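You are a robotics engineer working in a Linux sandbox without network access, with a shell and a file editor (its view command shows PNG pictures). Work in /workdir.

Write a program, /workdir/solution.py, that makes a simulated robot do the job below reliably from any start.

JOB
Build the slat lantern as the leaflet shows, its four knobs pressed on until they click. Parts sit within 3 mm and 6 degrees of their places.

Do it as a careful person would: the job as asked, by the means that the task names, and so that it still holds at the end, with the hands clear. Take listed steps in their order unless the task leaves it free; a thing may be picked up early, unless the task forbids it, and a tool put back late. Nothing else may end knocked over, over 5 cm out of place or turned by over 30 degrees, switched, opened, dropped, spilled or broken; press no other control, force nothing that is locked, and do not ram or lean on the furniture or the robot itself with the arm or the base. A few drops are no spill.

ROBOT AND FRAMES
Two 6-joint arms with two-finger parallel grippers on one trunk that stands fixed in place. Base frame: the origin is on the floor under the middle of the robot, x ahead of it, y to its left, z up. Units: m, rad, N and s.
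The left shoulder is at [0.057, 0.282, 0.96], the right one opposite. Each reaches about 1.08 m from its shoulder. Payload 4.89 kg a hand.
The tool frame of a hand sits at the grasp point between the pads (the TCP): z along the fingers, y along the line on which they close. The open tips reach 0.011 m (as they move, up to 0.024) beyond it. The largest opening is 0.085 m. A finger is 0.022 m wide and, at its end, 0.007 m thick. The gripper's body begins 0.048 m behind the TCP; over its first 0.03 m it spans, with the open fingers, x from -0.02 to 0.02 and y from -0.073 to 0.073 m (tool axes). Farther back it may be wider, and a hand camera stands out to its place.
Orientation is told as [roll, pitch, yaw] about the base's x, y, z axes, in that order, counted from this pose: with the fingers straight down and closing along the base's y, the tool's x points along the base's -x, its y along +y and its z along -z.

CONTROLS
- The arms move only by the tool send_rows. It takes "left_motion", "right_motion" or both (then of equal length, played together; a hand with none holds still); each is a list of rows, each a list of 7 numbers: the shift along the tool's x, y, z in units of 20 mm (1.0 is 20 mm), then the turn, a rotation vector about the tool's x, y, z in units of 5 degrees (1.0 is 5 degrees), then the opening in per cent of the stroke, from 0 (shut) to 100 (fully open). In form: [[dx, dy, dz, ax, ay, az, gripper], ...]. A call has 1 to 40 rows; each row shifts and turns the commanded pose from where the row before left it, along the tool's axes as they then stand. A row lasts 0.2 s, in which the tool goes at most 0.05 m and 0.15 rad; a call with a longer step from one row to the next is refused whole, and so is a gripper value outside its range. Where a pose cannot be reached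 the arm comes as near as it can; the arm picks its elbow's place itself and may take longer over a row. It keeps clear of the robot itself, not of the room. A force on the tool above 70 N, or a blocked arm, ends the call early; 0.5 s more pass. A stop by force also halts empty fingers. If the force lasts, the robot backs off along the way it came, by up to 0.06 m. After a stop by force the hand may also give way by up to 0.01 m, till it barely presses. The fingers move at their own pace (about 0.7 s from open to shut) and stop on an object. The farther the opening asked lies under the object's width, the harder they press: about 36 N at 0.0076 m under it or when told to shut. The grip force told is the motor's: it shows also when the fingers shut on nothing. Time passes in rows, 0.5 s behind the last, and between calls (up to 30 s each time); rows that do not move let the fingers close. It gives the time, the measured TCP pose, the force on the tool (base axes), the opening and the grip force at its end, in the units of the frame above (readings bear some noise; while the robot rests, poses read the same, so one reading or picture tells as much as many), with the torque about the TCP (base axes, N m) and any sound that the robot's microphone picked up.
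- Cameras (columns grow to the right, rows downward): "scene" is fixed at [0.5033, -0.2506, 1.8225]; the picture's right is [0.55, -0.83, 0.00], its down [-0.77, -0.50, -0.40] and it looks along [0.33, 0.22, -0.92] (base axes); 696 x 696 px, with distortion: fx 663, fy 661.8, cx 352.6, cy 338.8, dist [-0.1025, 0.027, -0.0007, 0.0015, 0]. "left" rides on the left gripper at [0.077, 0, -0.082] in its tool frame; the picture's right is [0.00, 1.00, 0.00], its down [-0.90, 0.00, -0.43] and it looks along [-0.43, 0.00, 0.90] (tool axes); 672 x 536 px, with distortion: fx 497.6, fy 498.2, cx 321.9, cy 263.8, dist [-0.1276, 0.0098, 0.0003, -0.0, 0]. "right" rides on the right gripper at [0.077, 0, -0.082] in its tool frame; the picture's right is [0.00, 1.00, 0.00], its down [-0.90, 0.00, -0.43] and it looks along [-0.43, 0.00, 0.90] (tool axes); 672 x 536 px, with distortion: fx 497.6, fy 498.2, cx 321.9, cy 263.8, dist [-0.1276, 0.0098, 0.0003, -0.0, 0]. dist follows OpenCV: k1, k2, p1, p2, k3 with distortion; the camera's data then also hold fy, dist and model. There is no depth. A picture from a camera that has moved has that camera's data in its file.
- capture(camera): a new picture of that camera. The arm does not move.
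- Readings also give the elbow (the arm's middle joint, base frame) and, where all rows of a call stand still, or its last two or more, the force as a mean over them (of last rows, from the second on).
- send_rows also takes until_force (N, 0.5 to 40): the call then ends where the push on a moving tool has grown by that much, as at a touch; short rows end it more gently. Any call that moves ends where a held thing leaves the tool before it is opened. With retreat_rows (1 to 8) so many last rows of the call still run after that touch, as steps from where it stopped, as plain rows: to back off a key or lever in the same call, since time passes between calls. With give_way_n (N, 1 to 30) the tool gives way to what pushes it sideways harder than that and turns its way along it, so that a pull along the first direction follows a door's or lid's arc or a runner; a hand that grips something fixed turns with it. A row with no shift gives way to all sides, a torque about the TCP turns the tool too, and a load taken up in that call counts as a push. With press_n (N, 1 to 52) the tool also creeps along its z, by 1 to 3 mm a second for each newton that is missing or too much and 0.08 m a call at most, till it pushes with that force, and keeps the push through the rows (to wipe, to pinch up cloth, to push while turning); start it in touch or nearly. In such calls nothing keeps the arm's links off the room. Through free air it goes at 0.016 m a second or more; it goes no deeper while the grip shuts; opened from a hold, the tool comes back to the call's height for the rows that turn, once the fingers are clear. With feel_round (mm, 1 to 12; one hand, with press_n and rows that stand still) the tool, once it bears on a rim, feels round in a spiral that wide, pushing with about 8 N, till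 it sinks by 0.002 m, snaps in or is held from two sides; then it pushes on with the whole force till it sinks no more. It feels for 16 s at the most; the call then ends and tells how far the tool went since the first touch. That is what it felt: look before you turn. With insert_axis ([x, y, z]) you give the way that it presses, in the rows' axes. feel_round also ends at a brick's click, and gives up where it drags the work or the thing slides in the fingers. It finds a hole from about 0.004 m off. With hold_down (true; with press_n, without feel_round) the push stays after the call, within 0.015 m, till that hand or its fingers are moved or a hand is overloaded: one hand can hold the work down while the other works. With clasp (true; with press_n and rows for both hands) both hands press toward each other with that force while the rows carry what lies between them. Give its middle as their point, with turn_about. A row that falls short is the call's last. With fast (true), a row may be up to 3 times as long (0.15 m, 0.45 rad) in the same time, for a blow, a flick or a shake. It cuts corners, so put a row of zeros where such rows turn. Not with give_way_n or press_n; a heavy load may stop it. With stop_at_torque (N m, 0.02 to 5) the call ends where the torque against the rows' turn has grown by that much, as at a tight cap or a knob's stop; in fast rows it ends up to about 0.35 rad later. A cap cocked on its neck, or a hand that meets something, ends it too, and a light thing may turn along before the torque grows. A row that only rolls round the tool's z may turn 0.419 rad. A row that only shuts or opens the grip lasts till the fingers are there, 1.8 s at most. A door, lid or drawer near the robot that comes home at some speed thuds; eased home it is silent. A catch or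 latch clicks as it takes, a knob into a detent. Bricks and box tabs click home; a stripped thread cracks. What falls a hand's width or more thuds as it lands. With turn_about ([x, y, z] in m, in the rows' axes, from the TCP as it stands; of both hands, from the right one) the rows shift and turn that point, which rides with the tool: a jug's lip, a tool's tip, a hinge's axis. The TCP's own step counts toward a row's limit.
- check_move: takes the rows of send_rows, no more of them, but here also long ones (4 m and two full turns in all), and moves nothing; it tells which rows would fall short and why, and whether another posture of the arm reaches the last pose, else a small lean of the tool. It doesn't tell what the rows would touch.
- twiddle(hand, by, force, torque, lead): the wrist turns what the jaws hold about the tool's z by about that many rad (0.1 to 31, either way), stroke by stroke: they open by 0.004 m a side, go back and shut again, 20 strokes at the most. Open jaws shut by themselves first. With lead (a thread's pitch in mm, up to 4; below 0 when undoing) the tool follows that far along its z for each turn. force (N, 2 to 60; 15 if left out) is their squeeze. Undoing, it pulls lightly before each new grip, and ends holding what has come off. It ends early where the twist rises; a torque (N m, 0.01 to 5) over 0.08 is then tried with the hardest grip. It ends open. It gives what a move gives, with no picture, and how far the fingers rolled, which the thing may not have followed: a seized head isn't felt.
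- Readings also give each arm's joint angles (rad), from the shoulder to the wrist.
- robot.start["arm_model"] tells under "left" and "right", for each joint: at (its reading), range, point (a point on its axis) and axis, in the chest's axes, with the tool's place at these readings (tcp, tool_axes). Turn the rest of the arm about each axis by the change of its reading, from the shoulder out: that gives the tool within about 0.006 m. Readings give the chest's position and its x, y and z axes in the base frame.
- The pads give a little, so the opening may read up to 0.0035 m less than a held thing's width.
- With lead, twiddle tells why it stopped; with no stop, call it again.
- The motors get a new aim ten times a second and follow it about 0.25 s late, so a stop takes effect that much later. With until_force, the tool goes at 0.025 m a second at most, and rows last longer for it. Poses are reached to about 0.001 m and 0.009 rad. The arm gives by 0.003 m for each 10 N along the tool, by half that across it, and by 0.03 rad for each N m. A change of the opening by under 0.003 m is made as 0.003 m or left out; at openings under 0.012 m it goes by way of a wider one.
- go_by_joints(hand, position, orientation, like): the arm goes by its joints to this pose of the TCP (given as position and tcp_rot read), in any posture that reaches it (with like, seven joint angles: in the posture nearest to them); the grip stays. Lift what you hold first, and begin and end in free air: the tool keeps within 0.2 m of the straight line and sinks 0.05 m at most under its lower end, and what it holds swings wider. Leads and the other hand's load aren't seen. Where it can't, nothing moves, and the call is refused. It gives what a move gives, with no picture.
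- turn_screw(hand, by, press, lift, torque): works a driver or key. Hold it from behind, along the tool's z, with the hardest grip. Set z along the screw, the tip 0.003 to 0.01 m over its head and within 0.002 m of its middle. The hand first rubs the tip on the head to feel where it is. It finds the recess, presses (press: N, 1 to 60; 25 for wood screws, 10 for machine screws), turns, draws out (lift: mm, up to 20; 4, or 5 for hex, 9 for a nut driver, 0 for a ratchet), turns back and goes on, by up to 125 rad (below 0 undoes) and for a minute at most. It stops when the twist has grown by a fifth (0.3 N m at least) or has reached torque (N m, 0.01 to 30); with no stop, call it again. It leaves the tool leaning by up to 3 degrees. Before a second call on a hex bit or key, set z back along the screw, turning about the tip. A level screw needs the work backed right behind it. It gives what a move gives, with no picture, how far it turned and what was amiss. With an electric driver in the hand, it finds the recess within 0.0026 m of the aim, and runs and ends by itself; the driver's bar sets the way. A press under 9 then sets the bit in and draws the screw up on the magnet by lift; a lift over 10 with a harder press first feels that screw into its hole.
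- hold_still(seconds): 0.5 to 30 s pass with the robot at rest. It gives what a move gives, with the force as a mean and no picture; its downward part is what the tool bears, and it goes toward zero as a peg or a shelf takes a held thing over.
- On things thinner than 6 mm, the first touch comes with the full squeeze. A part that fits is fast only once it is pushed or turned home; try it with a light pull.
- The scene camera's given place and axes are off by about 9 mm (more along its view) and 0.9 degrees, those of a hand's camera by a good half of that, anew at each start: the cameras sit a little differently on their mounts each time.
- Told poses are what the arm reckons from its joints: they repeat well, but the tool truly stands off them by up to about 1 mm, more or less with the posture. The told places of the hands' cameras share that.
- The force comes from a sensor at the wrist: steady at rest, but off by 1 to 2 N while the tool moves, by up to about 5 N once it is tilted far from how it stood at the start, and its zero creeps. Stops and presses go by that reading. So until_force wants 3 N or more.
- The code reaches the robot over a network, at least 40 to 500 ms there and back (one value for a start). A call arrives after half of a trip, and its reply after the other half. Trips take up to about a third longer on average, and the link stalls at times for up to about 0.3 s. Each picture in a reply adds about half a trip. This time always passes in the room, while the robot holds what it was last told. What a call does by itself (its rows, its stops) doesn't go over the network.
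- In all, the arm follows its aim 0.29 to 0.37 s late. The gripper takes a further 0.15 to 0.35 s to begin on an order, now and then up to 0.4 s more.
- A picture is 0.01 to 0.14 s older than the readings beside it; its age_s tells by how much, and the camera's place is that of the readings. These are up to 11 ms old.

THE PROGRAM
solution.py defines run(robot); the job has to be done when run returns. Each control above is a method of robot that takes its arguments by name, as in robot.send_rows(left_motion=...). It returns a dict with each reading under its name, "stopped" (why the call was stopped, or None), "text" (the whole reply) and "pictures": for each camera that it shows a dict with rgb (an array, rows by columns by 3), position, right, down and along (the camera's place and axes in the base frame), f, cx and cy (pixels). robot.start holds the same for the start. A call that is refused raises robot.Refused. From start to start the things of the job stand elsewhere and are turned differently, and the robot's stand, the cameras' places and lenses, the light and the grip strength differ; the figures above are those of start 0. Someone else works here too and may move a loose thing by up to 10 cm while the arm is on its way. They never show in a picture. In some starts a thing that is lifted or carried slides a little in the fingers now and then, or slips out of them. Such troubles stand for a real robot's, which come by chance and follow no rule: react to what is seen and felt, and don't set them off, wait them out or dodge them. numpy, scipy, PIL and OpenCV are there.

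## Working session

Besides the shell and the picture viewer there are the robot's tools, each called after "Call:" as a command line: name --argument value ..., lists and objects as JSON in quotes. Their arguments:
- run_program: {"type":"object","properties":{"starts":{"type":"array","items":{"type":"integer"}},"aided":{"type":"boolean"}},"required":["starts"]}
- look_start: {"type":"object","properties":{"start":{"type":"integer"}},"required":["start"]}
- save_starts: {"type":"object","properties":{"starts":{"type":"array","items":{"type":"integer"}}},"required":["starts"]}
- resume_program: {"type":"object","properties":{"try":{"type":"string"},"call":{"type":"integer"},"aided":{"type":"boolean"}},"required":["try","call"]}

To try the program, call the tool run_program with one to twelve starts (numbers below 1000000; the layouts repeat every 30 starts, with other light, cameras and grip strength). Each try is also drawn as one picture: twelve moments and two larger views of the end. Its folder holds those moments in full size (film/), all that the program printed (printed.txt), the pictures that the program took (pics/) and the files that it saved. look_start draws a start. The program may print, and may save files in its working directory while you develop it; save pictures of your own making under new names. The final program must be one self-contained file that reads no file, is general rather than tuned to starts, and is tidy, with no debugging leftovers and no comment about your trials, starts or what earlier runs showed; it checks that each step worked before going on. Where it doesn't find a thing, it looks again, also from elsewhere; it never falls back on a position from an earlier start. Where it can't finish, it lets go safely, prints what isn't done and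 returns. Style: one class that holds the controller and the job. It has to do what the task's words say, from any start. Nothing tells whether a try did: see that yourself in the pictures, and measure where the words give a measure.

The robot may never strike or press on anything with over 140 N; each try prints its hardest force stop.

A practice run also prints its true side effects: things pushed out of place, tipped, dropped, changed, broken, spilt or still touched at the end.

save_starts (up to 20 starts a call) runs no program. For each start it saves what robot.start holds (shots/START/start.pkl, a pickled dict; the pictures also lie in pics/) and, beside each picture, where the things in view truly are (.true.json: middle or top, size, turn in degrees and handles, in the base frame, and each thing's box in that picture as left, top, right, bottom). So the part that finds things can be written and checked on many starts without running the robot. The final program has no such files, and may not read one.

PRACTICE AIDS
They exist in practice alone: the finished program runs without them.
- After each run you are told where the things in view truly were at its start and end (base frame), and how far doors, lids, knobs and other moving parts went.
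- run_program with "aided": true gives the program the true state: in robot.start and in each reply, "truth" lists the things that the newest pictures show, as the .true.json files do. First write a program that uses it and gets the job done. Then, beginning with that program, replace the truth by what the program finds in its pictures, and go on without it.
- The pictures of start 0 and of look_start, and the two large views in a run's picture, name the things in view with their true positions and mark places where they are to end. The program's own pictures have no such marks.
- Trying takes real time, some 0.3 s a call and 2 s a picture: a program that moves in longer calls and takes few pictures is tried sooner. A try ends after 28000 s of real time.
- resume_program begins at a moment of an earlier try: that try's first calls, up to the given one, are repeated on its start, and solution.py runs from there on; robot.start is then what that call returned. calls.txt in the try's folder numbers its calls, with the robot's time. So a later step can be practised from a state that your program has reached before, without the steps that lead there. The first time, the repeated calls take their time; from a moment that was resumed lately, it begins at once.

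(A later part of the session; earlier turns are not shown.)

```bash
cd /workdir/dev; cat p4_search.py
```

```text
# ---------------------------------------------------------------- finding things

# Middle and spread of log(red / green), log(blue / green) and log(green), against the table's grey.
PAINTS = {
    "grey": ((0, 0, -0.1), (0.012, 0.012, 0.11)),
    "paper": ((0.005, -0.005, 0.38), (0.02, 0.02, 0.07)),
    "white": ((0.03, -0.045, 0.1), (0.012, 0.012, 0.17)),
    "wax": ((0.04, -0.13, 0.2), (0.02, 0.025, 0.13)),
    "walnut": ((0.32, -0.23, -0.8), (0.05, 0.07, 0.22)),
    "beech": ((0.24, -0.33, -0.2), (0.03, 0.05, 0.17)),
    "brass": ((0.33, -0.85, -0.35), (0.08, 0.17, 0.3)),
    "red": ((0.8, -0.11, -1.0), (0.11, 0.06, 0.35)),
    "yellow": ((0.24, -0.95, -0.3), (0.05, 0.15, 0.3)),
    "teal": ((-0.8, 0.05, -0.45), (0.17, 0.05, 0.35)),
}


def paints_of(view):
    """For each paint, how much each pixel looks like it (0 to 1)."""
    if view.paints is None:
        tone = np.log(cv2.GaussianBlur(view.rgb, (0, 0), 1.0) + 8)
        tone[..., ::2] -= tone[..., 1:2]
        tone = tone[..., (0, 2, 1)]
        pixels = pixels_of(view, np.array(list(itertools.product(np.arange(0.68, 0.97, 0.01), np.arange(-0.6, 0.6, 0.01), [TABLE_TOP]))))
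        for patch in (tone[tuple(pixels[in_picture(view, pixels, 2), ::-1].T.astype(int))], tone[::8, ::8].reshape(-1, 3)):
            patch = patch[((patch > (-0.35, -0.17, 4.5)) & (patch < (0.19, 0.35, np.inf))).all(1)]
            if len(patch) > 40:
                tone = tone - np.median(patch, 0)
                break
        brightest = np.inf, np.inf, max(tone[..., 2].max(), 0.15)
        paints = {paint: (1 / (1 + (norm((tone - np.minimum(middle, brightest)) / spread) / 2.8) ** 8)).astype(np.float32)
                  for paint, (middle, spread) in PAINTS.items()}
        view.paints = {**paints, "any post": paints["white"] + paints["walnut"], "any slat": sum(paints[paint] for paint in LAYERS)}
    return view.paints


def focused(view, part):
    """A view of a held part. It stresses the level edges, which move if the part slips, and a slat's own paint."""
    heed = cv2.dilate(paints_of(view)[part.shape.paints[0]], np.ones((7, 7), np.uint8)) if "slat" in part.name else view.heed
    return Record(**{**vars(view), "heed": heed, "edges": view.edges * heed[..., None] ** 2, "upright_weight": 0.15})


def unexplained(view, known):
    """The pixels that show neither the fingers nor a thing that is known already."""
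    paints = paints_of(view)
    free = np.ones(view.rgb.shape[:2], np.float32)
    for thing in [view.gripper, *known]:
        cover = np.zeros(free.shape, np.uint8)
        for pose, half in zip(thing.shape.solids.pose, thing.shape.solids.half):
            corners = apply(inv(camera_of(view)) @ thing.pose @ pose, np.array(list(itertools.product(*np.outer(half, (-1, 0, 1))))))
            corners = corners[corners[:, 2] > 0.6 * norm(corners)]
            if len(corners) > 2:
                cv2.fillConvexPoly(cover, cv2.convexHull(project(view, corners).astype(np.int32)), 1)
        own = set(thing.shape.paints) - {None}
        if own and "paper" not in own:
            cover *= sum(paints[paint] for paint in own) > 0.2
        free *= 1 - cv2.dilate(cover, np.ones((5, 5), np.uint8))
    return free


def likeness(thing, views, others):
    """The share of a thing's visible bulk that shows its paint, and the share that is visible."""
    points = apply(thing.pose, thing.shape.balls[:, :3])
    hits = seen = 0
    for view in views:
        pixels = pixels_of(view, points)
        ok = in_picture(view, pixels, 2)
        ok[ok] = ~hidden(solids_of([t for t in [view.gripper, *others] if t is not thing]), spot(camera_of(view)), points[ok], MM)
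        for paint in set(thing.shape.paints) - {None}:
            mine = ok & (thing.shape.ball_paints == paint)
            if mine.any():
                hits += sample(paints_of(view)[paint], pixels[None, mine]).sum()
                seen += mine.sum()
    return hits / max(seen, 1), seen / len(points)


def guesses(form, rests, views, known, floor, region):
    """Poses on a level floor at which the colours that are not yet explained suit a shape."""
    size = norm(np.ptp(form.balls[:, :3], axis=0)) / 2 + form.balls[:, 3].max()
    cell = np.clip(size / 18, 3 * MM, 8 * MM)
    pad = int((size * 2 + 0.03) / cell)
    xs, ys = (np.arange(lo - pad * cell, hi + pad * cell, cell) for lo, hi in zip(*region))
    free = [unexplained(view, known) for view in views]

    @functools.cache
    def evidence(paint, level, inside):
        points = np.dstack([*np.meshgrid(xs, ys, indexing="ij"), np.full((len(xs), len(ys)), floor + level * 2 * cell)])
        total = 0
        for view, mask in zip(views, free):
            pixels, paints = pixels_of(view, points), paints_of(view)
            field = paints[paint] - 0.7 * paints["grey"] if inside else -0.5 * paints[paint]
            total = total + sample(field * mask, pixels) * in_picture(view, pixels, 1)
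        return total.astype(np.float32)

    found = []
    for rest, first, last in rests:
        painted = np.flatnonzero(form.ball_paints != "None")
        painted = np.random.default_rng(0).permutation(painted)[:100]
        points = apply(rest, form.balls[painted, :3])
        ring = np.array(list(itertools.product(*[np.linspace(-size - 0.02, size + 0.02, 31)] * 2, [0])))
        apart = distances(solids_of([Record(shape=form, pose=rest)]), ring + 6 * MM * Z).min(0)
        ring = ring[(apart > 6 * MM) & (apart < 8 * MM + size / 8)]
        ring = ring[::max(1, len(ring) // 30)]
        probes = [(p, str(paint), True, 1 / len(points)) for p, paint in zip(points, form.ball_paints[painted])]
        probes += [(p, form.paints[0], False, 1 / len(ring)) for p in ring]
        yaws = np.linspace(first, last, max(1, int((last - first) * DEG * size / cell / 2)), endpoint=False) * DEG
        for half in np.array_split(yaws, 2 if last - first > 180 else 1):
            scores = np.zeros((len(half), len(xs) - 2 * pad, len(ys) - 2 * pad), np.float32)
            for score, yaw in zip(scores, half):
                for point, paint, inside, weight in probes:
                    i, j = pad + np.round(apply(turn(Z, yaw), point)[:2] / cell).astype(int)
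                    score += np.float32(weight) * evidence(paint, round(point[2] / cell / 2), inside)[i:i + score.shape[0], j:j + score.shape[1]]
            for _ in range(4):
                k, i, j = np.unravel_index(scores.argmax(), scores.shape)
                found.append((scores[k, i, j], shift(xs[i + pad], ys[j + pad], floor) @ turn(Z, half[k]) @ rest))
                near = int(min(0.6 * size, 0.02) / cell) + 2
                scores[:, max(0, i - near):i + near, max(0, j - near):j + near] = -1
    found.sort(key=lambda entry: -entry[0])
    return [pose for score, pose in found if score > max(0.1, 0.6 * found[0][0])][:12]


def settle(thing, views, others, spread, rough=True):
    """Fits one thing to the views and gives the share of its edges that they bear out."""
    spread = np.array(spread, float)
    if thing.name in ROUND and not fallen(thing):
        spread[5] = 0
    for share in (1, 0.4) if rough else ():
        align(job_for(thing, views, spread * share * (1, 1, 0, 0, 0, 1)), others)
    job, = fit([job_for(thing, views, spread)], others)
    return job.support if job.seen > 15 else 0


def settle_turned(thing, views, others, spread):
    """As settle, for a post or the frame: each is nearly the same after a quarter turn about its axis."""
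    options = [Record(**{**vars(thing), "pose": thing.pose @ turn(Z, k * 90 * DEG)}) for k in range(2 if thing.name == "frame" else 4)]
    supports = [settle(option, views, others, spread, rough=False) for option in options]
    thing.pose = options[int(np.argmax(supports))].pose
    return max(supports)


def frame_paper(leaflet, views):
    """Moves the leaflet to where it has paper just within its rim and none just beyond."""
    rim = leaflet.shape.edges[::2]
    outward = rim[:, :3] - rim[:, :3].mean(0)
    outward = unit(outward - (outward * rim[:, 3:6]).sum(1, keepdims=True) * rim[:, 3:6])
    free = [unexplained(view, []) for view in views]
    for scale in (1, 0.3):
        steps = np.linspace(-scale, scale, 15)
        poses = np.array([shift(0.05 * x, 0.07 * y) @ leaflet.pose @ turn(Z, 10 * DEG * a) for x in steps for y in steps for a in steps])
        score = 0
        for view, mask in zip(views, free):
            inner, outer = (pixels_of(view, apply(poses, rim[:, :3] + side * 8 * MM * scale * outward)) for side in (-1, 1))
            seen = in_picture(view, inner, 1) * in_picture(view, outer, 1) * sample(mask, inner) * sample(mask, outer)
            score = score + ((sample(paints_of(view)["paper"], inner) - sample(paints_of(view)["paper"], outer)) * seen).sum(1)
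        leaflet.pose = poses[score.argmax()]


def blanks_in(name, pose):
    """Stand-ins for all that a rack holds at first; other things hold nothing."""
    blank, places = STOCK.get(name, (None, []))
    return [new_thing(blank, pose @ place) for place in places]


def find(name, views, known, region, floor=TABLE_TOP, form=None, rests=None):
    """The best match for a kind of thing that rests on a level floor within a region, or None."""
    form = form or merged([new_thing(name, UPRIGHT), *blanks_in(name, UPRIGHT)])
    best, merit = None, 0
    for pose in guesses(form, rests or KINDS[name].rests, views, known, floor, region):
        thing = Record(name=name, shape=form, pose=pose)
        if name == "leaflet":
            frame_paper(thing, views)
        support = settle(thing, views, known, (12, 12, 0.5, 0, 0, 9), rough=name != "leaflet")
        if name == "frame":
            support = settle_turned(thing, views, known, (2, 2, 0.5, 0, 0, 2))
        like, _ = likeness(thing, views, known)
        overlap = -(distances(solids_of(known), apply(thing.pose, form.balls[:, :3])) - form.balls[:, 3]).min(initial=1)
        if support > 0.5 and like > 0.35 and overlap < 4 * MM and support * (1 + like) > merit:
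            best, merit = new_thing(name, thing.pose), support * (1 + like)
    return best


def tumbled(name, views, known, region):
    """Poses, turned any way, in which a post or slat fills the patches of its paint; they are bred from random ones."""
    form, random = KINDS[name].shape, np.random.default_rng(0)
    body = form.balls[form.ball_paints == form.paints[0]]
    lo, hi = (body[:, :3] - body[:, 3:]).min(0), (body[:, :3] + body[:, 3:]).max(0)
    half = (hi - lo) / 2
    probes = np.array(list(itertools.product(*[np.linspace(-0.9 * h, 0.9 * h, 2 + 2 * int(h / 0.016)) for h in half])))
    masks = [paints_of(view)[form.paints[0]] * unexplained(view, known) for view in views]
    fields = [cv2.GaussianBlur(mask - 0.5 * paints_of(view)["grey"], (0, 0), 1.5) for view, mask in zip(views, masks)]

    def evidence(points):
        pixels = [pixels_of(view, points) for view in views]
        return sum(sample(field, p) * in_picture(view, p, 1) for view, field, p in zip(views, fields, pixels))

    cells = np.stack(np.meshgrid(*[np.arange(*span, 0.007) for span in (*zip(*region), (TABLE_TOP + 0.003, TABLE_TOP + 0.15))]), -1)
    weights = np.maximum(evidence(cells.reshape(len(cells), -1, 3)).ravel().astype(float), 0.01) ** 8
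    seeds = random.choice(cells.reshape(-1, 3), 3000, p=weights / weights.sum())
    rays = []
    for view, mask in zip(views, masks):
        pixels = np.argwhere(mask > 0.6)[:, ::-1].astype(np.float32)
        for u, v in cv2.undistortPoints(random.choice(pixels, 40)[:, None], np.array(
                [[view.focal[0], 0, view.centre[0]], [0, view.focal[1], view.centre[1]], Z]), np.array(view.dist))[:, 0] if len(pixels) > 50 else ():
            rays.append([spot(camera_of(view)), camera_of(view)[:3, :3] @ (u, v, 1)])
    eyes, ways = np.array(rays).reshape(-1, 2, 3).transpose(1, 0, 2)
    for _ in range(3 if rays else 0):
        middles, turns = seeds + random.normal(0, 0.012, seeds.shape), Rotation.random(len(seeds), random)
        for scale in np.geomspace(1, 0.06, 14):
            axes = turns.as_matrix()
            points = middles[:, None] + probes @ axes.transpose(0, 2, 1)
            start, way = (eyes - middles[:, None]) @ axes, ways @ axes
            a, b = (-half - MM - start) / way, (half + MM - start) / way
            covered = (np.minimum(a, b).max(-1) < np.maximum(a, b).min(-1)).mean(1)
            score = evidence(points).mean(1) / len(views) + covered - 50 * np.maximum(TABLE_TOP - points[..., 2].min(1), 0)
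            best = np.argsort(-score)[np.arange(2000) % 100]
            fresh = scale * (np.arange(2000) >= 100)[:, None]
            middles = middles[best] + fresh * random.normal(0, 0.008, (2000, 3))
            turns = Rotation.from_rotvec(fresh * random.normal(0, 0.25, (2000, 3))) * turns[best]
        yield screw(np.r_[middles[0], turns[0].as_rotvec()]) @ shift(*-(lo + hi) / 2)


def laid_flat(pose):
    """The level pose closest to that of a slat that lies nearly flat."""
    return shift(*apply(pose, SLAT_HEIGHT / 2 * Z) - 2.85 * MM * Z) @ turn(Z, heading(pose)) @ LYING["slat"]


def find_anyhow(part, views, known, region, hints):
    """The pose of a part that may have fallen, or None. The hints are poses to try first."""
    def room(pose):
        balls = carried_balls(pose, part.shape)
        return min(gap(solids_of(known), balls[:, :3], balls[:, 3]), (balls[:, 2] - balls[:, 3]).min() - TABLE_TOP)

    def candidates():
        yield from hints
        for rest in KINDS[part.name].rests:
            found = find(part.name, views, known, region, rests=[rest])
            yield from [found.pose] if found else []
        for pose in tumbled(part.name, views, known, region) if family(part) in ("post", "slat") else ():
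            if family(part) == "slat":
                yield from [laid_flat(pose)] if abs(pose[2, 1]) > 0.8 and room(laid_flat(pose)) > -2.5 * MM else []
                yield pose if pose[2, 2] > 0 else flipped(part, pose)
            else:
                yield from [way @ turn(Z, k * 90 * DEG) for way in (pose, flipped(part, pose)) for k in range(4)]

    middle, extent = part.shape.balls[:, :3].mean(0), np.ptp(part.shape.balls[:, :3], axis=0)
    best, merit = None, 0.55
    for count, pose in enumerate(candidates()):
        trial = new_thing(part.name, pose)
        flat = bool(KINDS[part.name].rests) or abs(pose[2, 1]) > 0.9999
        turning = np.zeros(3) if flat else np.where(extent == extent.max(), 12, 3)
        for share in (1, 0.4):
            align(job_for(trial, views, share * np.r_[3, 3, 3, turning], trial.pose @ shift(*middle)), known)
        tipping = 0.2 if flat else 4
        support = settle(trial, views, known, (3, 3, 3, tipping, tipping, 4), rough=False) + 0.05 * flat
        if support > merit and room(trial.pose) < 6 * MM and likeness(trial, views, known)[0] > 0.25:
            best, merit = trial.pose, support
        if merit > 0.85 and not fallen(Record(pose=best)) and count <= len(hints):
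            break
    return best


def top_of(table):
    """The region of the table's top on which things may lie."""
    return spot(table.pose)[:2] + (0.01, -0.68), spot(table.pose)[:2] + (0.62, 0.68)


def find_table(views):
    """The table is the grey area; its near edge and its left end place it."""
    xs, ys = np.arange(0.45, 0.95, 0.005), np.arange(-0.4, 0.95, 0.005)
    points = np.dstack([*np.meshgrid(xs, ys, indexing="ij"), np.full((len(xs), len(ys)), TABLE_TOP)])
    grey = 0
    for view in views:
        pixels, paints = pixels_of(view, points), paints_of(view)
        field = paints["grey"] + paints["paper"] - 0.4
        grey = grey + sample(field * unexplained(view, []), pixels) * in_picture(view, pixels, 1)
    covered = grey[::-1].cumsum(0)[::-1].cumsum(1)
    i, j = np.unravel_index(covered.argmax(), covered.shape)
    table = new_thing("table", shift(xs[i], ys[j] - 0.698, TABLE_TOP))
    return table if settle(table, views, [], (15, 25, 0, 0, 0, 3)) > 0.4 else None


def stock_of(rack, views, known):
    """The posts or slats that stand in a rack, told apart by their colours."""
    blanks = blanks_in(rack.name, rack.pose)
    stock = []
    for blank in blanks:
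        others = known + [b for b in blanks if b is not blank]
        names = ("corner post", "door post") if rack.name == "post rack" else [f"{paint} slat" for paint in LAYERS]
        options = [new_thing(name, blank.pose, rack) for name in names]
        likes = [likeness(option, views, others)[0] for option in options]
        if max(likes) > 0.35:
            stock.append(options[int(np.argmax(likes))])
    return stock


def notches(post, view, others):
    """For each side of a post's top, how much darker its middle is than its flanks; NaN where that is hidden."""
    spots = np.array([(x, y, POST_TOP / MM + 0.3) for y in (-7.5, -6, -2, -1, 0, 1, 2, 6, 7.5) for x in (7.5, 8.7, 10)]) * MM
    middle = np.abs(spots[:, 1]) < 3 * MM
    blockers = solids_of([post, view.gripper, *others])
    depths = np.full(4, np.nan)
    for side in range(4):
        points = apply(post.pose @ turn(Z, side * 90 * DEG), spots)
        pixels = pixels_of(view, points)
        ok = in_picture(view, pixels, 2) & ~hidden(blockers, spot(camera_of(view)), points + 0.5 * MM * Z, 0.5 * MM)
        tone = np.log(sample(view.rgb, pixels[None])[0].sum(1) + 10)
        if (ok & middle).sum() > 5 and (ok & ~middle).sum() > 3:
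            depths[side] = np.median(tone[ok & ~middle]) - np.median(tone[ok & middle])
    return depths


def turn_by_grooves(post, views, others):
    """Turns a post in quarter turns till its grooves lie where the views show notches. Tells whether that is clear."""
    evidence = sum(np.nan_to_num(np.clip(notches(post, view, others), 0, 0.5) - 0.2) for view in views)
    scores = evidence + (post.name == "corner post") * np.roll(evidence, -1)
    post.pose = post.pose @ turn(Z, scores.argmax() * 90 * DEG)
    return np.ptp(np.sort(scores)[-2:]) > 0.15
```

```bash
cd /workdir/dev; cat p5_arm.py
```

```text
# ---------------------------------------------------------------- reach, clearance and routes

STROKE = 0.085
UPPER_ARM, FOREARM = 0.425, 0.392
WRIST_OFFSET, WRIST_LINK, WRIST_TO_TCP = 0.134, 0.1, 0.242
STRETCH = 0.8           # the most that a plan may ask between the shoulder and the forearm's end
ROLL_LIMIT = 2.8        # of the last joint
TILT_LIMIT = 63 * DEG   # of the tool, from straight down
ROOMY = 30 * MM         # more clearance than this is of no use
DOWN = np.diag([-1.0, 1, -1, 1])


def pointing(yaw, tilt):
    """A tool that points down, leaning by tilt toward the heading yaw; its camera is on the rear side."""
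    return turn(Z, yaw) @ turn(Y, -tilt) @ DOWN


def posture(arm, tools):
    """How an arm stands at each of these tool poses."""
    along = tools[:, :3, 2]
    wrist = tools[:, :3, 3] - WRIST_TO_TCP * along - arm.shoulder
    pan = np.arctan2(wrist[:, 1], wrist[:, 0]) + arm.side * np.arcsin(np.minimum(WRIST_OFFSET / norm(wrist[:, :2]), 1))
    out = np.c_[np.cos(pan), np.sin(pan), 0 * pan]
    back = unit(np.cross(np.cross(Z, out), along))
    bend = wrist + WRIST_LINK * back
    end = out * (bend * out).sum(1, keepdims=True) + bend * Z
    stretch = norm(end)
    pitch = np.arcsin(end[:, 2] / stretch) + np.arccos(np.clip((UPPER_ARM ** 2 + stretch ** 2 - FOREARM ** 2) / (2 * UPPER_ARM * stretch), -1, 1))
    elbow = UPPER_ARM * (out * np.cos(pitch)[:, None] + Z * np.sin(pitch)[:, None])
    links = [(elbow + share * (end - elbow), 0.05) for share in np.arange(0, 0.9, 0.125)]
    links += [(end, 0.06), ((end + bend) / 2, 0.05), (bend, 0.06), ((bend + wrist) / 2, 0.05), (wrist, 0.06)]
    links += [(wrist + length * along, 0.044) for length in (0.05, 0.085, 0.12)]
    return Record(out=out, back=back, stretch=stretch,
                  roll=np.arctan2((np.cross(back, tools[:, :3, 0]) * along).sum(1), (back * tools[:, :3, 0]).sum(1)),
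                  centres=np.stack([centre for centre, _ in links], 1) + arm.shoulder, radii=np.array([r for _, r in links]))


def within_reach(arm, tools, limit=STRETCH):
    """These poses, each drawn toward the shoulder as far as its reach demands."""
    tools = np.array(tools)
    for _ in range(4):
        state = posture(arm, tools)
        tools[:, :3, 3] -= np.maximum(state.stretch - limit, 0)[:, None] * state.out
    return tools


def hand_balls(arm, width, load=None, grip=None):
    """Balls that fill a hand, its camera and what it holds, in the tool frame."""
    balls = [gripper_shape(round(width, 3)).balls, carried_balls(CAMERA_MOUNT, CAMERA), carried_balls(arm.mount.pose, CAMERA)]
    return np.vstack(balls + ([carried_balls(inv(grip), load.shape)] if load else []))


def gap(solids, centres, radii):
    """The least distance between balls and solids, up to ROOMY."""
    if not len(solids.half):
        return ROOMY
    lo, hi = (centres - radii[:, None]).min(0), (centres + radii[:, None]).max(0)
    size = (np.abs(solids.pose[:, :3, :3]) @ solids.half[:, :, None])[:, :, 0] + ROOMY
    near = ((solids.pose[:, :3, 3] + size > lo) & (solids.pose[:, :3, 3] - size < hi)).all(1)
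    nearby = Record(pose=solids.pose[near], half=solids.half[near], round=solids.round[near])
    return (distances(nearby, centres) - radii).min(initial=ROOMY)


def clearance(arm, tools, balls, solids):
    """For each tool pose, the gap between the arm with its hand and the solids."""
    tools = np.array(tools)
    state = posture(arm, tools)
    links = (distances(solids, state.centres.reshape(-1, 3)).reshape(-1, *state.centres.shape[:2]) - state.radii).min((0, 2), initial=ROOMY)
    return np.minimum(links, [gap(solids, centres, balls[:, 3]) for centres in apply(tools, balls[:, :3])])


def between(start, goal, share):
    return start @ screw(share * twist_of(inv(start) @ goal))


def sweep(arm, start, goal):
    """Poses along the line between two, turning the way that the last joint allows."""
    rolls = posture(arm, np.array([start, goal])).roll
    count = 2 + int(max(norm(spot(goal) - spot(start)) / 0.012, max(np.ptp(rolls), angle_between(start, goal)) / 0.08))
    tools = np.linspace(start, goal, count)
    along = tools[:, :3, 2] = unit(tools[:, :3, 2])
    back, roll = posture(arm, tools).back, np.linspace(*rolls, count)[:, None]
    tools[:, :3, 0] = back * np.cos(roll) + np.cross(along, back) * np.sin(roll)
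    tools[:, :3, 1] = np.cross(along, tools[:, :3, 0])
    return tools


def paced(tools, gaps):
    """One pose for each row along a leg of a route: slow at its ends and where it is tight."""
    lengths = norm(np.diff(tools[:, :3, 3], axis=0))
    angles = np.array([angle_between(a, b) for a, b in zip(tools, tools[1:])])
    swept = lengths + 0.12 * angles
    to_end = np.minimum(swept.cumsum(), swept[::-1].cumsum()[::-1])
    step = np.minimum(0.01 + 1.5 * np.maximum(np.minimum(gaps[1:], gaps[:-1]), 0), 0.006 + 0.7 * to_end)
    times = np.r_[0, np.max([swept / step, lengths / 0.045, angles / 0.135], 0).cumsum()]
    places = np.interp(np.linspace(0, times[-1], int(np.ceil(times[-1])) + 1)[1:], times, np.arange(len(tools)))
    return [between(tools[int(p)], tools[min(int(p) + 1, len(tools) - 1)], p % 1) for p in places]


def route(arm, start, goal, balls, solids):
    """Row poses of a short, roomy way from start to goal, or None."""
    limit = max(STRETCH, *posture(arm, np.array([start, goal])).stretch)
    least = min(6 * MM, clearance(arm, [start, goal], balls, solids).min() - MM)
    best, lowest = None, np.inf
    for height in (None, *(max(start[2, 3], goal[2, 3]) + np.array([0, 0.025, 0.05, 0.08, 0.12, 0.17, 0.23]))):
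        tops = [] if height is None else within_reach(arm, [raised(end, height - end[2, 3]) for end in (start, goal)], limit)
        corners = [start, *tops, goal]
        legs = [within_reach(arm, sweep(arm, a, b), limit) for a, b in zip(corners, corners[1:]) if not np.allclose(a, b)]
        cost = 0.012 * sum(len(leg) for leg in legs)
        if cost >= lowest:
            break
        gaps = [clearance(arm, leg, balls, solids) for leg in legs]
        cost += sum((0.4 * (1 - g / ROOMY) ** 3).sum() for g in gaps)
        if cost < lowest and all(g.min() > least for g in gaps):
            best, lowest = [pose for leg, g in zip(legs, gaps) for pose in paced(leg, g)], cost
    return best


# ---------------------------------------------------------------- grips

HOVER = 12 * MM         # of a carried part over the mouth of its seat
BACK_OFF = 70 * MM      # of an empty hand from its grip


def pinch(width, opening, height, tilt, yaw=0, along=0, depth=8, rest=UPRIGHT, snug=False):
    """A grip whose fingertips end at this height over the part's origin (mm and degrees), for a part that rests so.

    A snug grip is a last resort, in which the fingers may graze a neighbour.
    """
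    pads = shift(along * MM, 0, (height + depth * (np.cos(tilt * DEG) + np.sin(abs(tilt) * DEG))) * MM)
    pose = inv(rest) @ turn(Z, yaw * DEG) @ pads @ pointing(0, tilt * DEG) @ shift(z=depth * MM - tip_reach(width * MM))
    return Record(pose=pose, width=width * MM, opening=opening * MM, cost=abs(tilt) / 40 + 2 * snug, room=(-1 if snug else 2.5) * MM)


TILTS = 0, 10, 20, 30, 40
GRIPS = {
    "fingertips": [pinch(0, 0, 0, tilt) for tilt in TILTS[:3]],
    "base": [pinch(0, 0, 25, tilt, depth=5) for tilt in TILTS],
    "rack": [pinch(56, 74, 10, tilt, along=along) for tilt in TILTS for along in (-62, 0)],
    "dish": [pinch(52, 70, 7, tilt) for tilt in TILTS],
    "candle": [pinch(38, 58, 42, tilt) for tilt in TILTS],
    "knob": [pinch(22, 38, 4, tilt) for tilt in TILTS],
    "frame": [pinch(16, 40, 35, tilt) for tilt in TILTS],
    "post": [pinch(24, 40, 85, tilt, yaw) for tilt in TILTS for yaw in (0, 90, 180, 270)],
    "slat": [pinch(6, 18, 22, tilt, along=-8) for tilt in TILTS[:3]],
}
SLANTS = 30, 40, 50, 60, 75, 90, -40, -50, -60, -75, -90     # grips that suit a part both lying and standing
FALLEN_GRIPS = {
    "candle": [pinch(38, 58, 34, tilt) for tilt in SLANTS],
    "knob": [*[pinch(22, 38, 6.5, tilt, depth=3) for tilt in SLANTS],
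             *[pinch(23.5, 36, 4, tilt, yaw, rest=shift(-MM) @ LYING["knob"]) for tilt in (0, 15, 30) for yaw in (90, 270)]],
    "post": [pinch(24, 40, height, tilt, yaw, depth=4) for tilt in SLANTS for height in (80, 50) for yaw in (0, 90, 180, 270)],
    "slat": [*[pinch(6, 18, 16, tilt, along=-30 * np.sign(tilt)) for tilt in (0, 30, 40, 50, -40, -50, -60)],
             pinch(6, 18, 24, 0, along=-34), *[pinch(39, 50, 1.6, 0, along=along, rest=LYING["slat"]) for along in (-34, 34)],
             *[pinch(39, 54, 1.6 - abs(tilt) / 50, tilt, along=-20 * np.sign(tilt), rest=LYING["slat"]) for tilt in (0, 15, -15, 30, 40, -40, -50, -60)]],
}
SNUG_GRIPS = {
    "slat": [pinch(6, 12.5, height, tilt, along=-8, snug=True) for tilt in TILTS[:3] for height in (28, 32)],
    "post": [pinch(24, 31, height, 90, yaw, depth=4, snug=True) for height in (20, 60, 100) for yaw in (0, 90, 180, 270)],
}


def grips_for(part):
    grips = FALLEN_GRIPS.get(family(part), []) if fallen(part) else GRIPS[family(part)]
    return grips if part.on else grips + SNUG_GRIPS.get(family(part), [])


def same_poses(part, pose):
    """The poses in which a part can be gripped just as in this one."""
    count = {"post": 1, "slat": 2, "frame": 2, "rack": 2}.get(family(part), 24)
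    poses = [pose @ turn(Z, k * 2 * np.pi / count) for k in range(count)]
    return np.array(poses + [flipped(part, pose) for pose in poses if family(part) == "slat" and fallen(part)])


def strain(arm, tools):
    """How awkward each tool pose is for an arm; infinite if it is out of reach."""
    state = posture(arm, tools)
    cost = 20 * np.maximum(state.stretch - 0.76, 0) + 0.1 * np.abs(state.roll)
    within = (state.stretch <= STRETCH) & (np.abs(state.roll) <= ROLL_LIMIT) & (-tools[:, 2, 2] > np.cos(TILT_LIMIT))
    return np.where(within, cost, np.inf)


def easiest(arm, grip, poses, lift, floor, solids, limit=np.inf):
    """Of these poses of a part, the one where an arm best takes or leaves it: (cost, index) or None.

    The open hand comes and goes along its fingers; the loaded one moves straight up or down by lift.
    """
    tools = poses @ grip.pose
    costs = np.maximum(strain(arm, tools), strain(arm, raised(tools, lift)))
    empty, shut = hand_balls(arm, grip.opening), hand_balls(arm, grip.width)
    best = None
    for index in np.argsort(costs):
        tool = tools[index]
        if costs[index] >= limit:
            break
        if min(clearance(arm, [tool], balls, floor)[0] for balls in (empty, shut)) < 1.5 * MM:
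            continue
        way_in = within_reach(arm, [tool @ shift(z=-share * BACK_OFF) for share in (0, 0.25, 0.5, 1)])
        room = clearance(arm, way_in, empty, solids).min()
        if room > grip.room:
            room = min(room, *clearance(arm, [raised(tool, share * lift) for share in (0, 0.33, 0.67, 1)], shut, solids))
        cost = costs[index] + 2 * max(0, 1 - room / (14 * MM)) ** 2
        if room > grip.room and cost < limit:
            best, limit = (cost, index), cost
    return best


def nudges(part, solids, table):
    """Free moves of a part toward more room, the best first: where the fingertips begin, and their stroke."""
    centres, radii = apply(part.pose, part.shape.balls[:, :3]), part.shape.balls[:, 3]
    middle = centres[part.shape.ball_paints == part.shape.paints[0]].mean(0)
    top = (centres[:, 2] + radii)[norm((centres - middle)[:, :2]) < radii + 6 * MM].max(initial=middle[2])
    low = (middle[2] + (centres[:, 2] - radii).min()) / 2 + 1.5 * MM
    lengthwise = np.r_[np.linalg.svd((centres - middle)[:, :2])[2][0], 0]

    def room(offset):
        return np.min([*distances(solids, centres + offset), apply(inv(table.pose), centres + offset)[:, 0]], 0) - radii

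    moves = []
    for yaw, length in itertools.product(range(0, 360, 30), (15 * MM, 36 * MM)):
        way = apply(turn(Z, yaw * DEG), lengthwise)
        if min(room(share * length * way).min() for share in (0.25, 0.5, 0.75, 1)) > min(room(0).min(), 0) - 2.5 * MM:
            gain = np.minimum(room(length * way), ROOMY).mean() - np.minimum(room(0), ROOMY).mean()
            moves.append(Record(gain=0.5 * gain, drawn=True, point=np.r_[middle[:2], top], stroke=length * way))
            if yaw % 90 == 0:
                behind = middle - (((middle - centres) @ way + radii).max() + 16 * MM) * way
                moves.append(Record(gain=gain, drawn=False, point=np.r_[behind[:2], low], stroke=(length + 7 * MM) * way))
    return sorted(moves, key=lambda move: -move.gain)
```

```bash
cd /workdir/dev; sed -n 1,400p p6_job.py
```

```text
# ---------------------------------------------------------------- the controller and the job

ROW_UNITS = np.repeat([20 * MM, 5 * DEG], 3)
TOUCH = 4.0             # N
SEARCH = [(0, 0)] * 2 + [r * np.array([np.cos(a), np.sin(a)]) for r in (0.8 * MM, 1.7 * MM) for a in np.array([0, 3, 1, 4, 2, 5]) * 60 * DEG]
# How a part may have slid in the fingers (mm and degrees): drop and pitch, the play in these, and the play sideways.
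SMALL_SLIPS = [(0, 0, 1, 0), (0, 0, 6, 0), (0, 0, 6, 3)]
ALL_SLIPS = SMALL_SLIPS + [(drop, pitch, 6, 3) for pitch in (0, 11, -11, 22, -22) for drop in (0, 10, 20, 30)][1:]
PAD_PLANE = np.array([1, 0, 1, 0, 1, 0])    # the ways in which a part can sit askew between the pads


def seat(title, pose, depth, on=None, guides=(), fall=0.0):
    """A place for a part: pose() tells it, the part goes in by depth, and the guides border it."""
    return Record(title=title, pose=pose, depth=depth, on=on, guides=guides, fall=fall)


def trail(thing, offset):
    """Copies of a thing along a slide."""
    return [Record(shape=thing.shape, pose=shift(*share * offset) @ thing.pose) for share in np.linspace(0, 1, 6)]


class LanternBuilder:
    """Finds the parts, makes room, and puts the lantern together. Troubles are raised as RuntimeError."""

    def __init__(self, robot):
        self.robot = robot
        self.left, self.right = self.arms = [
            Record(name=name, side=side, shoulder=np.array([0.06, 0.42 * side, 0.96]), rest=shift(0.54, 0.36 * side, 1.12) @ DOWN,
                   mount=Record(pose=CAMERA_MOUNT), opening=STROKE, load=None, pinch=None, grip=None)
            for name, side in (("left", 1), ("right", -1))]
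        self.table = self.base = None
        self.things = []
        self.drawn = dict.fromkeys(STOCK, np.zeros(3))
        self.left_to_do = ["dish", "candle", *["corner post", "door post"] * 2, *[f"{paint} slat" for paint in LAYERS] * 3,
                           "frame", *["knob", "knob's click"] * 4]
        self.clicked = self.slipped = False
        self.read(robot.start)

    # ------------------------------------------------------------ what is known

    def other(self, arm):
        return self.left if arm is self.right else self.right

    def named(self, name):
        return [thing for thing in self.things if thing.name == name]

    def without(self, *left_out):
        return [thing for thing in self.things if not any(thing is other for other in left_out)]

    def group_of(self, thing):
        """What a thing stands on, or the thing itself, followed by all that moves with it."""
        root = thing.on or thing
        return [root, *[other for other in self.things if other.on is root]]

    def obstacles(self, *left_out):
        return solids_of([*self.without(*left_out), *filter(None, [self.table])])

    # ------------------------------------------------------------ moving

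    def read(self, reply):
        self.reply = reply
        self.clicked = self.clicked or "snap" in reply.get("heard", "")
        for arm in self.arms:
            arm.tool = shift(*reply[f"{arm.name}_position"]) @ screw(np.r_[0, 0, 0, Rotation.from_euler("xyz", reply[f"{arm.name}_tcp_rot"]).as_rotvec()]) @ DOWN
            arm.width = reply[f"{arm.name}_grip_width"]
            if arm.load:
                arm.load.pose = arm.tool @ inv(arm.grip)

    def send(self, arm, tools, **options):
        """Plays one row for each tool pose. Tells whether a touch ended them."""
        poses = [arm.tool, *tools]
        rows = [[*map(float, twist_of(inv(a) @ b) / ROW_UNITS), 0.0 if arm.load else float(100 * arm.opening / STROKE)] for a, b in zip(poses, poses[1:])]
        for first in range(0, len(rows), 40):
            try:
                self.read(self.robot.send_rows(**{f"{arm.name}_motion": rows[first:first + 40]}, **options))
            except self.robot.Refused as refusal:
                raise RuntimeError(f"a move was refused: {refusal}") from None
            stopped, part = self.reply["stopped"] or "", arm.load
            if part and (arm.width < 0.5 * arm.pinch.width or "left the tool" in stopped):
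                self.slipped = True
                self.let_go(arm, part.pose, None)
                raise RuntimeError(f"the {part.name} has slipped out of the fingers")
            if stopped and "until_force" in options:
                return True
            if stopped:
                raise RuntimeError(f"the {arm.name} arm {stopped}")
        return False

    def glide(self, arm, goal, step=0.012, force=None):
        """Goes straight to a pose, or till the push grows by force. Tells whether it did grow."""
        count = 1 + int(max(norm(spot(goal) - spot(arm.tool)) / step, angle_between(goal, arm.tool) / 0.05))
        tools = [between(arm.tool, goal, k / count) for k in range(1, count + 1)]
        tools = within_reach(arm, tools + [goal], STRETCH + 0.008)
        return self.send(arm, tools, **({"until_force": force} if force else {}))

    def steer(self, arm, goal, point):
        """Brings the tool to a pose close by, till this point of the tool's frame is just in its place."""
        for _ in range(4):
            miss = apply(goal, point) - apply(arm.tool, point)
            if angle_between(goal, arm.tool) > 0.7 * DEG or norm(miss) > 1.5 * MM:
                self.glide(arm, goal, 0.005)
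            elif norm(miss[:2]) > 0.3 * MM:
                self.glide(arm, shift(*0.6 * miss) @ arm.tool)

    def travel(self, arm, goal):
        """Goes round all that is known to a pose, with the other arm out of the way."""
        other = self.other(arm)
        if goal is not arm.rest and norm(spot(other.tool) - spot(other.rest)) > 0.02:
            self.travel(other, other.rest)
        widths = {arm.width} if arm.load else {round(arm.width, 2), round(arm.opening, 2)}
        balls, solids = np.vstack([hand_balls(arm, width, arm.load, arm.grip) for width in widths]), self.obstacles(arm.load)
        tools = route(arm, arm.tool, goal, balls, solids)
        if tools is None:
            legs = route(arm, arm.tool, arm.rest, balls, solids), route(arm, arm.rest, goal, balls, solids)
            if None in legs:
                raise RuntimeError(f"the {arm.name} arm has no free way")
            tools = legs[0] + legs[1]
        self.send(arm, tools + [goal] * 2)
        if norm(spot(arm.tool) - spot(goal)) > 0.015:
            raise RuntimeError(f"the {arm.name} arm fell short")

    def set_opening(self, arm, opening):
        arm.opening = opening
        self.send(arm, [arm.tool])

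    def back_off(self, arm):
        self.glide(arm, arm.tool @ shift(z=-BACK_OFF))

    def persist(self, step, failure):
        """Repeats a step till it tells that it is done. After repeated trouble, all is looked over first."""
        troubles = []
        for _ in range(14):
            try:
                if len(troubles) > 1:
                    self.review()
                if step():
                    return
            except RuntimeError as trouble:
                troubles.append(str(trouble))
                if self.left.load or self.right.load or troubles.count(str(trouble)) > 3:
                    raise
                print(trouble)
        raise RuntimeError(failure)

    # ------------------------------------------------------------ looking

    def look(self, arm):
        return make_view(self.robot.capture(camera=arm.name)["pictures"][arm.name], arm.tool, arm.width, arm.mount)

    def peer(self, arm, point, distance, aside=0.0):
        """Looks at a point from about this far beyond the fingers, with the heading turned aside as far as there is room."""
        yaw = np.arctan2(*(point - arm.shoulder)[1::-1]) + aside
        balls, solids = hand_balls(arm, arm.opening), self.obstacles()
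        for swing in (0, 30, -30, 60, -60, 90, -90):
            tools = np.array([shift(*point) @ pointing(yaw + swing * DEG, tilt * DEG) @ shift(-0.015, 0, -distance - extra)
                              for extra in (0, 0.05, 0.1) for tilt in TILTS])
            tools = np.concatenate([tools, within_reach(arm, tools[-2:], 0.76)[::-1]])
            usable = (strain(arm, tools) < 0.8) & (clearance(arm, tools, balls, solids) > 0.02)
            if usable.any():
                self.travel(arm, tools[usable.argmax()])
                break
        return self.look(arm)

    def refit(self, thing, views, others, spread):
        """Moves a thing to where the views show it, if they show it close to where it was thought to be."""
        best, merit = None, 0.5
        sure = 1 if thing.name == "slat rack" else 0.6      # its slots repeat, so that the colours have to tell
        for scale in (0, 1, 2.2) if thing.name in ("base", *STOCK) else (0, 1):
            trial = Record(**vars(thing))
            support = settle(trial, views, others, np.multiply(spread, max(scale, 1)), rough=scale > 0)
            if support > merit and (support > sure or likeness(trial, views, others)[0] > 0.3):
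                best, merit = trial.pose, support + 0.05
            if merit > (0.68 if scale else 0.8):
                break
        if best is not None:
            thing.pose = best
        return best is not None

    def refresh(self, thing, views):
        """Fits a thing together with all that it moves with. Tells whether it was seen."""
        group = self.group_of(thing)
        whole = Record(name=group[0].name, shape=merged(group), pose=group[0].pose)
        seen = self.refit(whole, views, self.without(*group), (6, 6, 0.7, 0.1, 0.1, 3))
        self.shift_group(group, whole.pose)
        return seen

    @staticmethod
    def shift_group(group, pose):
        change = screw(twist_of(pose @ inv(group[0].pose)))
        for thing in group:
            thing.pose = change @ thing.pose

    def refine(self, part, views):
        """Fits one part within the play of its seat."""
        return self.refit(part, views, self.without(part), (1, 1, 0.3, 0.3, 0.3, 2))

    def fit_load(self, arm, views, slips, needed):
        """Finds how the part sits in the fingers, near one of these slips. Tells whether that is clear enough."""
        part, others, tool = arm.load, self.without(arm.load), views[0].tool
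        if part.name == "frame":    # its round handle can also roll between the pads
            before = tool @ inv(arm.grip)
            pivot, rolling, pitching = before @ shift(z=HANDLE), 1.5, 1
        else:
            before = tool @ inv(arm.pinch.pose @ screw(twist_of(inv(arm.pinch.pose) @ arm.grip) * PAD_PLANE))
            pivot = shift(*apply(tool, 0.01 * Z)) @ turn(Z, np.arctan2(-tool[0, 1], tool[1, 1]))
            rolling, pitching = 0, 0.1 if part.name == "knob" else 1
        best, merit = None, needed
        for drop, pitch, size, aside in slips:
            pitched = pivot @ turn(Y, pitch * pitching * DEG) @ inv(pivot) @ before
            trial = new_thing(part.name, raised(pitched, -drop * MM))
            play = np.array([aside, 0, size, size * rolling, size * pitching, 0])
            for share in (1, 0.4, 0.15) if size > 1 else ():
                align(job_for(trial, views, play * share, pivot), others)
            job, = fit([job_for(trial, views, np.where(play > 0, play, 0.6), pivot)], others, spans=(3, 2, 1.5))
            rating = job.support - 0.02 * (size - 1 + aside) - 0.002 * (drop + abs(pitch))
            if rating > merit and job.seen > 5:
                best, merit = trial.pose, rating
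                if job.support > 0.8:
                    break
        if best is not None:
            arm.grip = inv(best) @ tool
            part.pose = arm.tool @ inv(arm.grip)
        return best is not None

    def check_load(self, arm, view):
        """Finds how the carried part sits in the fingers; if in doubt, also against another background."""
        views = [focused(view, arm.load)]
        if not self.fit_load(arm, views, SMALL_SLIPS, 0.6):
            self.glide(arm, raised(arm.tool, 0.05))
            views.append(Record(**{**vars(focused(self.look(arm), arm.load)), "tool": view.tool, "gripper": view.gripper}))
            if not self.fit_load(arm, views, ALL_SLIPS, 0.4):
                raise RuntimeError(f"the {arm.load.name} can't be made out in the fingers")

    def overview(self, x=0.66, height=1.15):
        """Pictures of the whole table."""
        views = []
        for arm, ys in ((self.left, (0.45, 0.15)), (self.right, (-0.12, -0.38))):
            arm.opening = STROKE
            for y in ys:
                self.travel(arm, shift(x, y, height) @ DOWN)
                views.append(self.look(arm))
        return views

    def survey(self):
        """Finds the cameras on their mounts, the table, and all that stands on it."""
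        views = self.overview()
        for arm in self.arms:
            if calibrate([view for view in views if view.mount is arm.mount]) < 0.7:
                raise RuntimeError(f"the {arm.name} camera doesn't show its fingers")
        wanted = ["leaflet", "slat rack", "base", "frame", "post rack", "dish", "candle"] + ["knob"] * 4
        for standpoint in (None, (0.74, 1.08), (0.6, 1.22)):
            views = self.overview(*standpoint) if standpoint else views
            self.table = self.table or find_table(views)
            for name in list(wanted) if self.table else ():
                thing = find(name, views, self.things, top_of(self.table), rests=KINDS[name].rests[:1])
                stock = stock_of(thing, views, self.things) if thing else []
                if thing and len(stock) == len(blanks_in(name, UPRIGHT)):
                    self.things += [thing, *stock]
                    wanted.remove(name)
            if not wanted:
                break
        else:
            raise RuntimeError("not found: " + ", ".join(wanted))
        self.base, = self.named("base")
        posts = self.group_of(self.named("post rack")[0])[1:]
        for pair in (posts[:2], posts[2:]):
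            self.read_grooves(self.right, pair)

    def read_grooves(self, arm, posts):
        """Looks closely at posts in their rack, till it is clear which way their grooves face."""
        arm.opening, views = 0.04, []
        for aside in (0, 50, -50, 0):
            views.append(self.peer(arm, np.mean([spot(post.pose) for post in posts], 0) + POST_TOP * Z, 0.09, aside * DEG))
            if not self.refresh(posts[0], views):
                self.seek(arm, posts[0].on)
                views = []
                continue
            for post in posts:
                settle_turned(post, views, self.without(post), (1, 1, 0.3, 0.3, 0.3, 3))
            if all([turn_by_grooves(post, views, self.without(post)) for post in posts]):
                return

    def glances(self, arm, places):
        """Views from three sides of each of these places in turn, and last of the whole table, each with the region shown."""
        arm.opening = STROKE
        for place in places:
            point = np.r_[place[:2], max(TABLE_TOP, place[2] - 0.05)]
            views = [self.peer(arm, point, 0.22, aside * DEG) for aside in (-65, 0, 65)]
            yield views, (np.maximum(place[:2] - 0.18, top_of(self.table)[0]), place[:2] + 0.18)
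        yield self.overview(), top_of(self.table)

    def seek(self, arm, thing):
        """Finds a thing again that isn't where it was thought to be: with what it stood on, or else by itself."""
        root, before = thing.on or thing, spot(thing.pose)
        if root is self.base or root.name in STOCK:
            print(f"looking for the {root.name}")
            group = self.group_of(root)
            known = [other for other in self.without(*group) if not fallen(other)]
            rests = [(moved_to(root.pose, (0, 0, 0)), -35, 35)]
            for views, region in self.glances(arm, [spot(root.pose)]):
                found = find(root.name, views, known, region, form=merged(group), rests=rests)
                if found:
                    self.shift_group(group, found.pose)
                    break
            else:
                raise RuntimeError(f"the {root.name} is not to be found")
            if thing is root or norm(spot(thing.pose) - before) > 4 * MM:
                return
        self.locate(arm, thing, [Record(seat=self.seat_under(thing), way=UPRIGHT)] if thing.on else [])

    def locate(self, arm, part, options=()):
        """Finds a part that may have fallen. If it is in the seat of one of these options, gives that option."""
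        print(f"looking for the {part.name}")
        hints = [option.seat.pose() @ option.way for option in options]
        here = np.r_[spot(part.pose)[:2], TABLE_TOP]
        places = sorted(map(spot, hints), key=lambda place: norm((place - here)[:2]))
        if not places or norm((places[0] - here)[:2]) > 0.06:
            places.insert(0, here)
        part.pose, part.on = moved_to(part.pose, places[0]), None
        for views, region in self.glances(arm, places):
            pose = find_anyhow(part, views, self.without(part), region, hints)
            if pose is not None:
                part.pose = pose
                for option, hint in zip(options, hints):
                    if norm((spot(pose) - spot(hint)) * (1, 1, 0.6)) < 2.5 * MM and pose[:3, 2] @ hint[:3, 2] > np.cos(3 * DEG):
                        part.on = option.seat.on
                        return option
                return None
        raise RuntimeError(f"the {part.name} is not to be found")

    def review(self, *left_out):
        """Checks that all on the table is where it was thought to be."""
        views = self.overview()
        loose = [thing for thing in self.without(*left_out) if not thing.on and thing.name != "leaflet"]
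        for thing in [thing for thing in loose if not self.refresh(thing, views)]:
            self.seek(self.left if thing.pose[1, 3] > 0 else self.right, thing)

    # ------------------------------------------------------------ planning

    def surroundings(self, part, support):
        """The solids that a hand may come close to at a part, and all the others."""
        return solids_of(list(filter(None, [self.table, support]))), solids_of(self.without(part, support))

    def plan(self, part, seats):
        """The easiest way to bring a part to one of these seats, or None."""
        if not seats:
            return None
        starts = same_poses(part, part.pose)
        ends = np.concatenate([raised(same_poses(part, s.pose()), s.fall) for s in seats])
        here, there = self.surroundings(part, part.on), self.surroundings(part, seats[0].on)
        best, limit = None, np.inf
        for grip, arm in itertools.product(grips_for(part), self.arms):
            start = easiest(arm, grip, starts, self.depth_of(part) + HOVER, *here, limit - grip.cost)
            end = start and easiest(arm, grip, ends, self.entry(part, seats[0]) - seats[0].fall, *there, limit - grip.cost - start[0])
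            if end:
                limit = grip.cost + start[0] + end[0]
                which, way = divmod(end[1], len(starts))
                best = Record(cost=limit, arm=arm, grip=grip, seat=seats[which], way=same_poses(part, UPRIGHT)[way],
                              start=inv(part.pose) @ starts[start[1]])
        return best

    @staticmethod
    def depth_of(part):
        """How deep a part sits in its rack."""
        return {"post": TENON, "slat": 10 * MM}.get(family(part), 0)

    @staticmethod
    def entry(part, place):
        """How high over its seat a part begins to go straight down; a slat begins above the pins."""
        return place.depth + (PIN + 6 * MM if family(part) == "slat" else HOVER)

    def spare_places(self, part, keep_off=(), rest=UPRIGHT):
        """Seats on the table, free and easy to reach, where a part can wait."""
        lo, hi = top_of(self.table)
        points = np.array(list(itertools.product(np.arange(lo[0] + 0.05, 0.9, 0.02), np.arange(lo[1] + 0.15, hi[1] - 0.1, 0.02), [TABLE_TOP + 0.01])))
        size = norm(apply(rest, part.shape.balls[:, :3])[:, :2]).max()
        room = distances(solids_of([*self.without(part), *keep_off]), points).min(0) - size
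        stretch = np.min([posture(arm, np.array([shift(*p) @ DOWN for p in points])).stretch for arm in self.arms], 0)
        cost = 0.5 * norm(points - spot(part.pose)) + 5 * np.maximum(0.08 - room, 0) + 3 * np.maximum(stretch - 0.7, 0)
        cost[room < 0.035] = np.inf
        poses = []
        while len(poses) < 5 and np.isfinite(cost.min()):
            point = points[cost.argmin()]
            poses.append(shift(*point[:2], TABLE_TOP) @ rest)
            cost[norm(points - point) < 0.05] = np.inf
        return [seat("a spare place", pose.copy, 0) for pose in poses]

    def rack_places(self, part, rests):
        """The free seats in the rack of a post or slat."""
        rack, *others = self.group_of(self.named(f"{family(part)} rack")[0])
        places = [place @ rest for place in STOCK[rack.name][1] for rest in rests
                  if all(other is part or norm(spot(other.pose) - spot(rack.pose @ place)) > 0.015 for other in others)]
        return [seat("its rack", lambda place=place: rack.pose @ place, self.depth_of(part), rack) for place in places]

    # ------------------------------------------------------------ taking and placing

    def reach_for(self, arm, thing, grip, start):
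        """Brings the open fingers round a thing. Tells whether it was where it was thought to be."""
```

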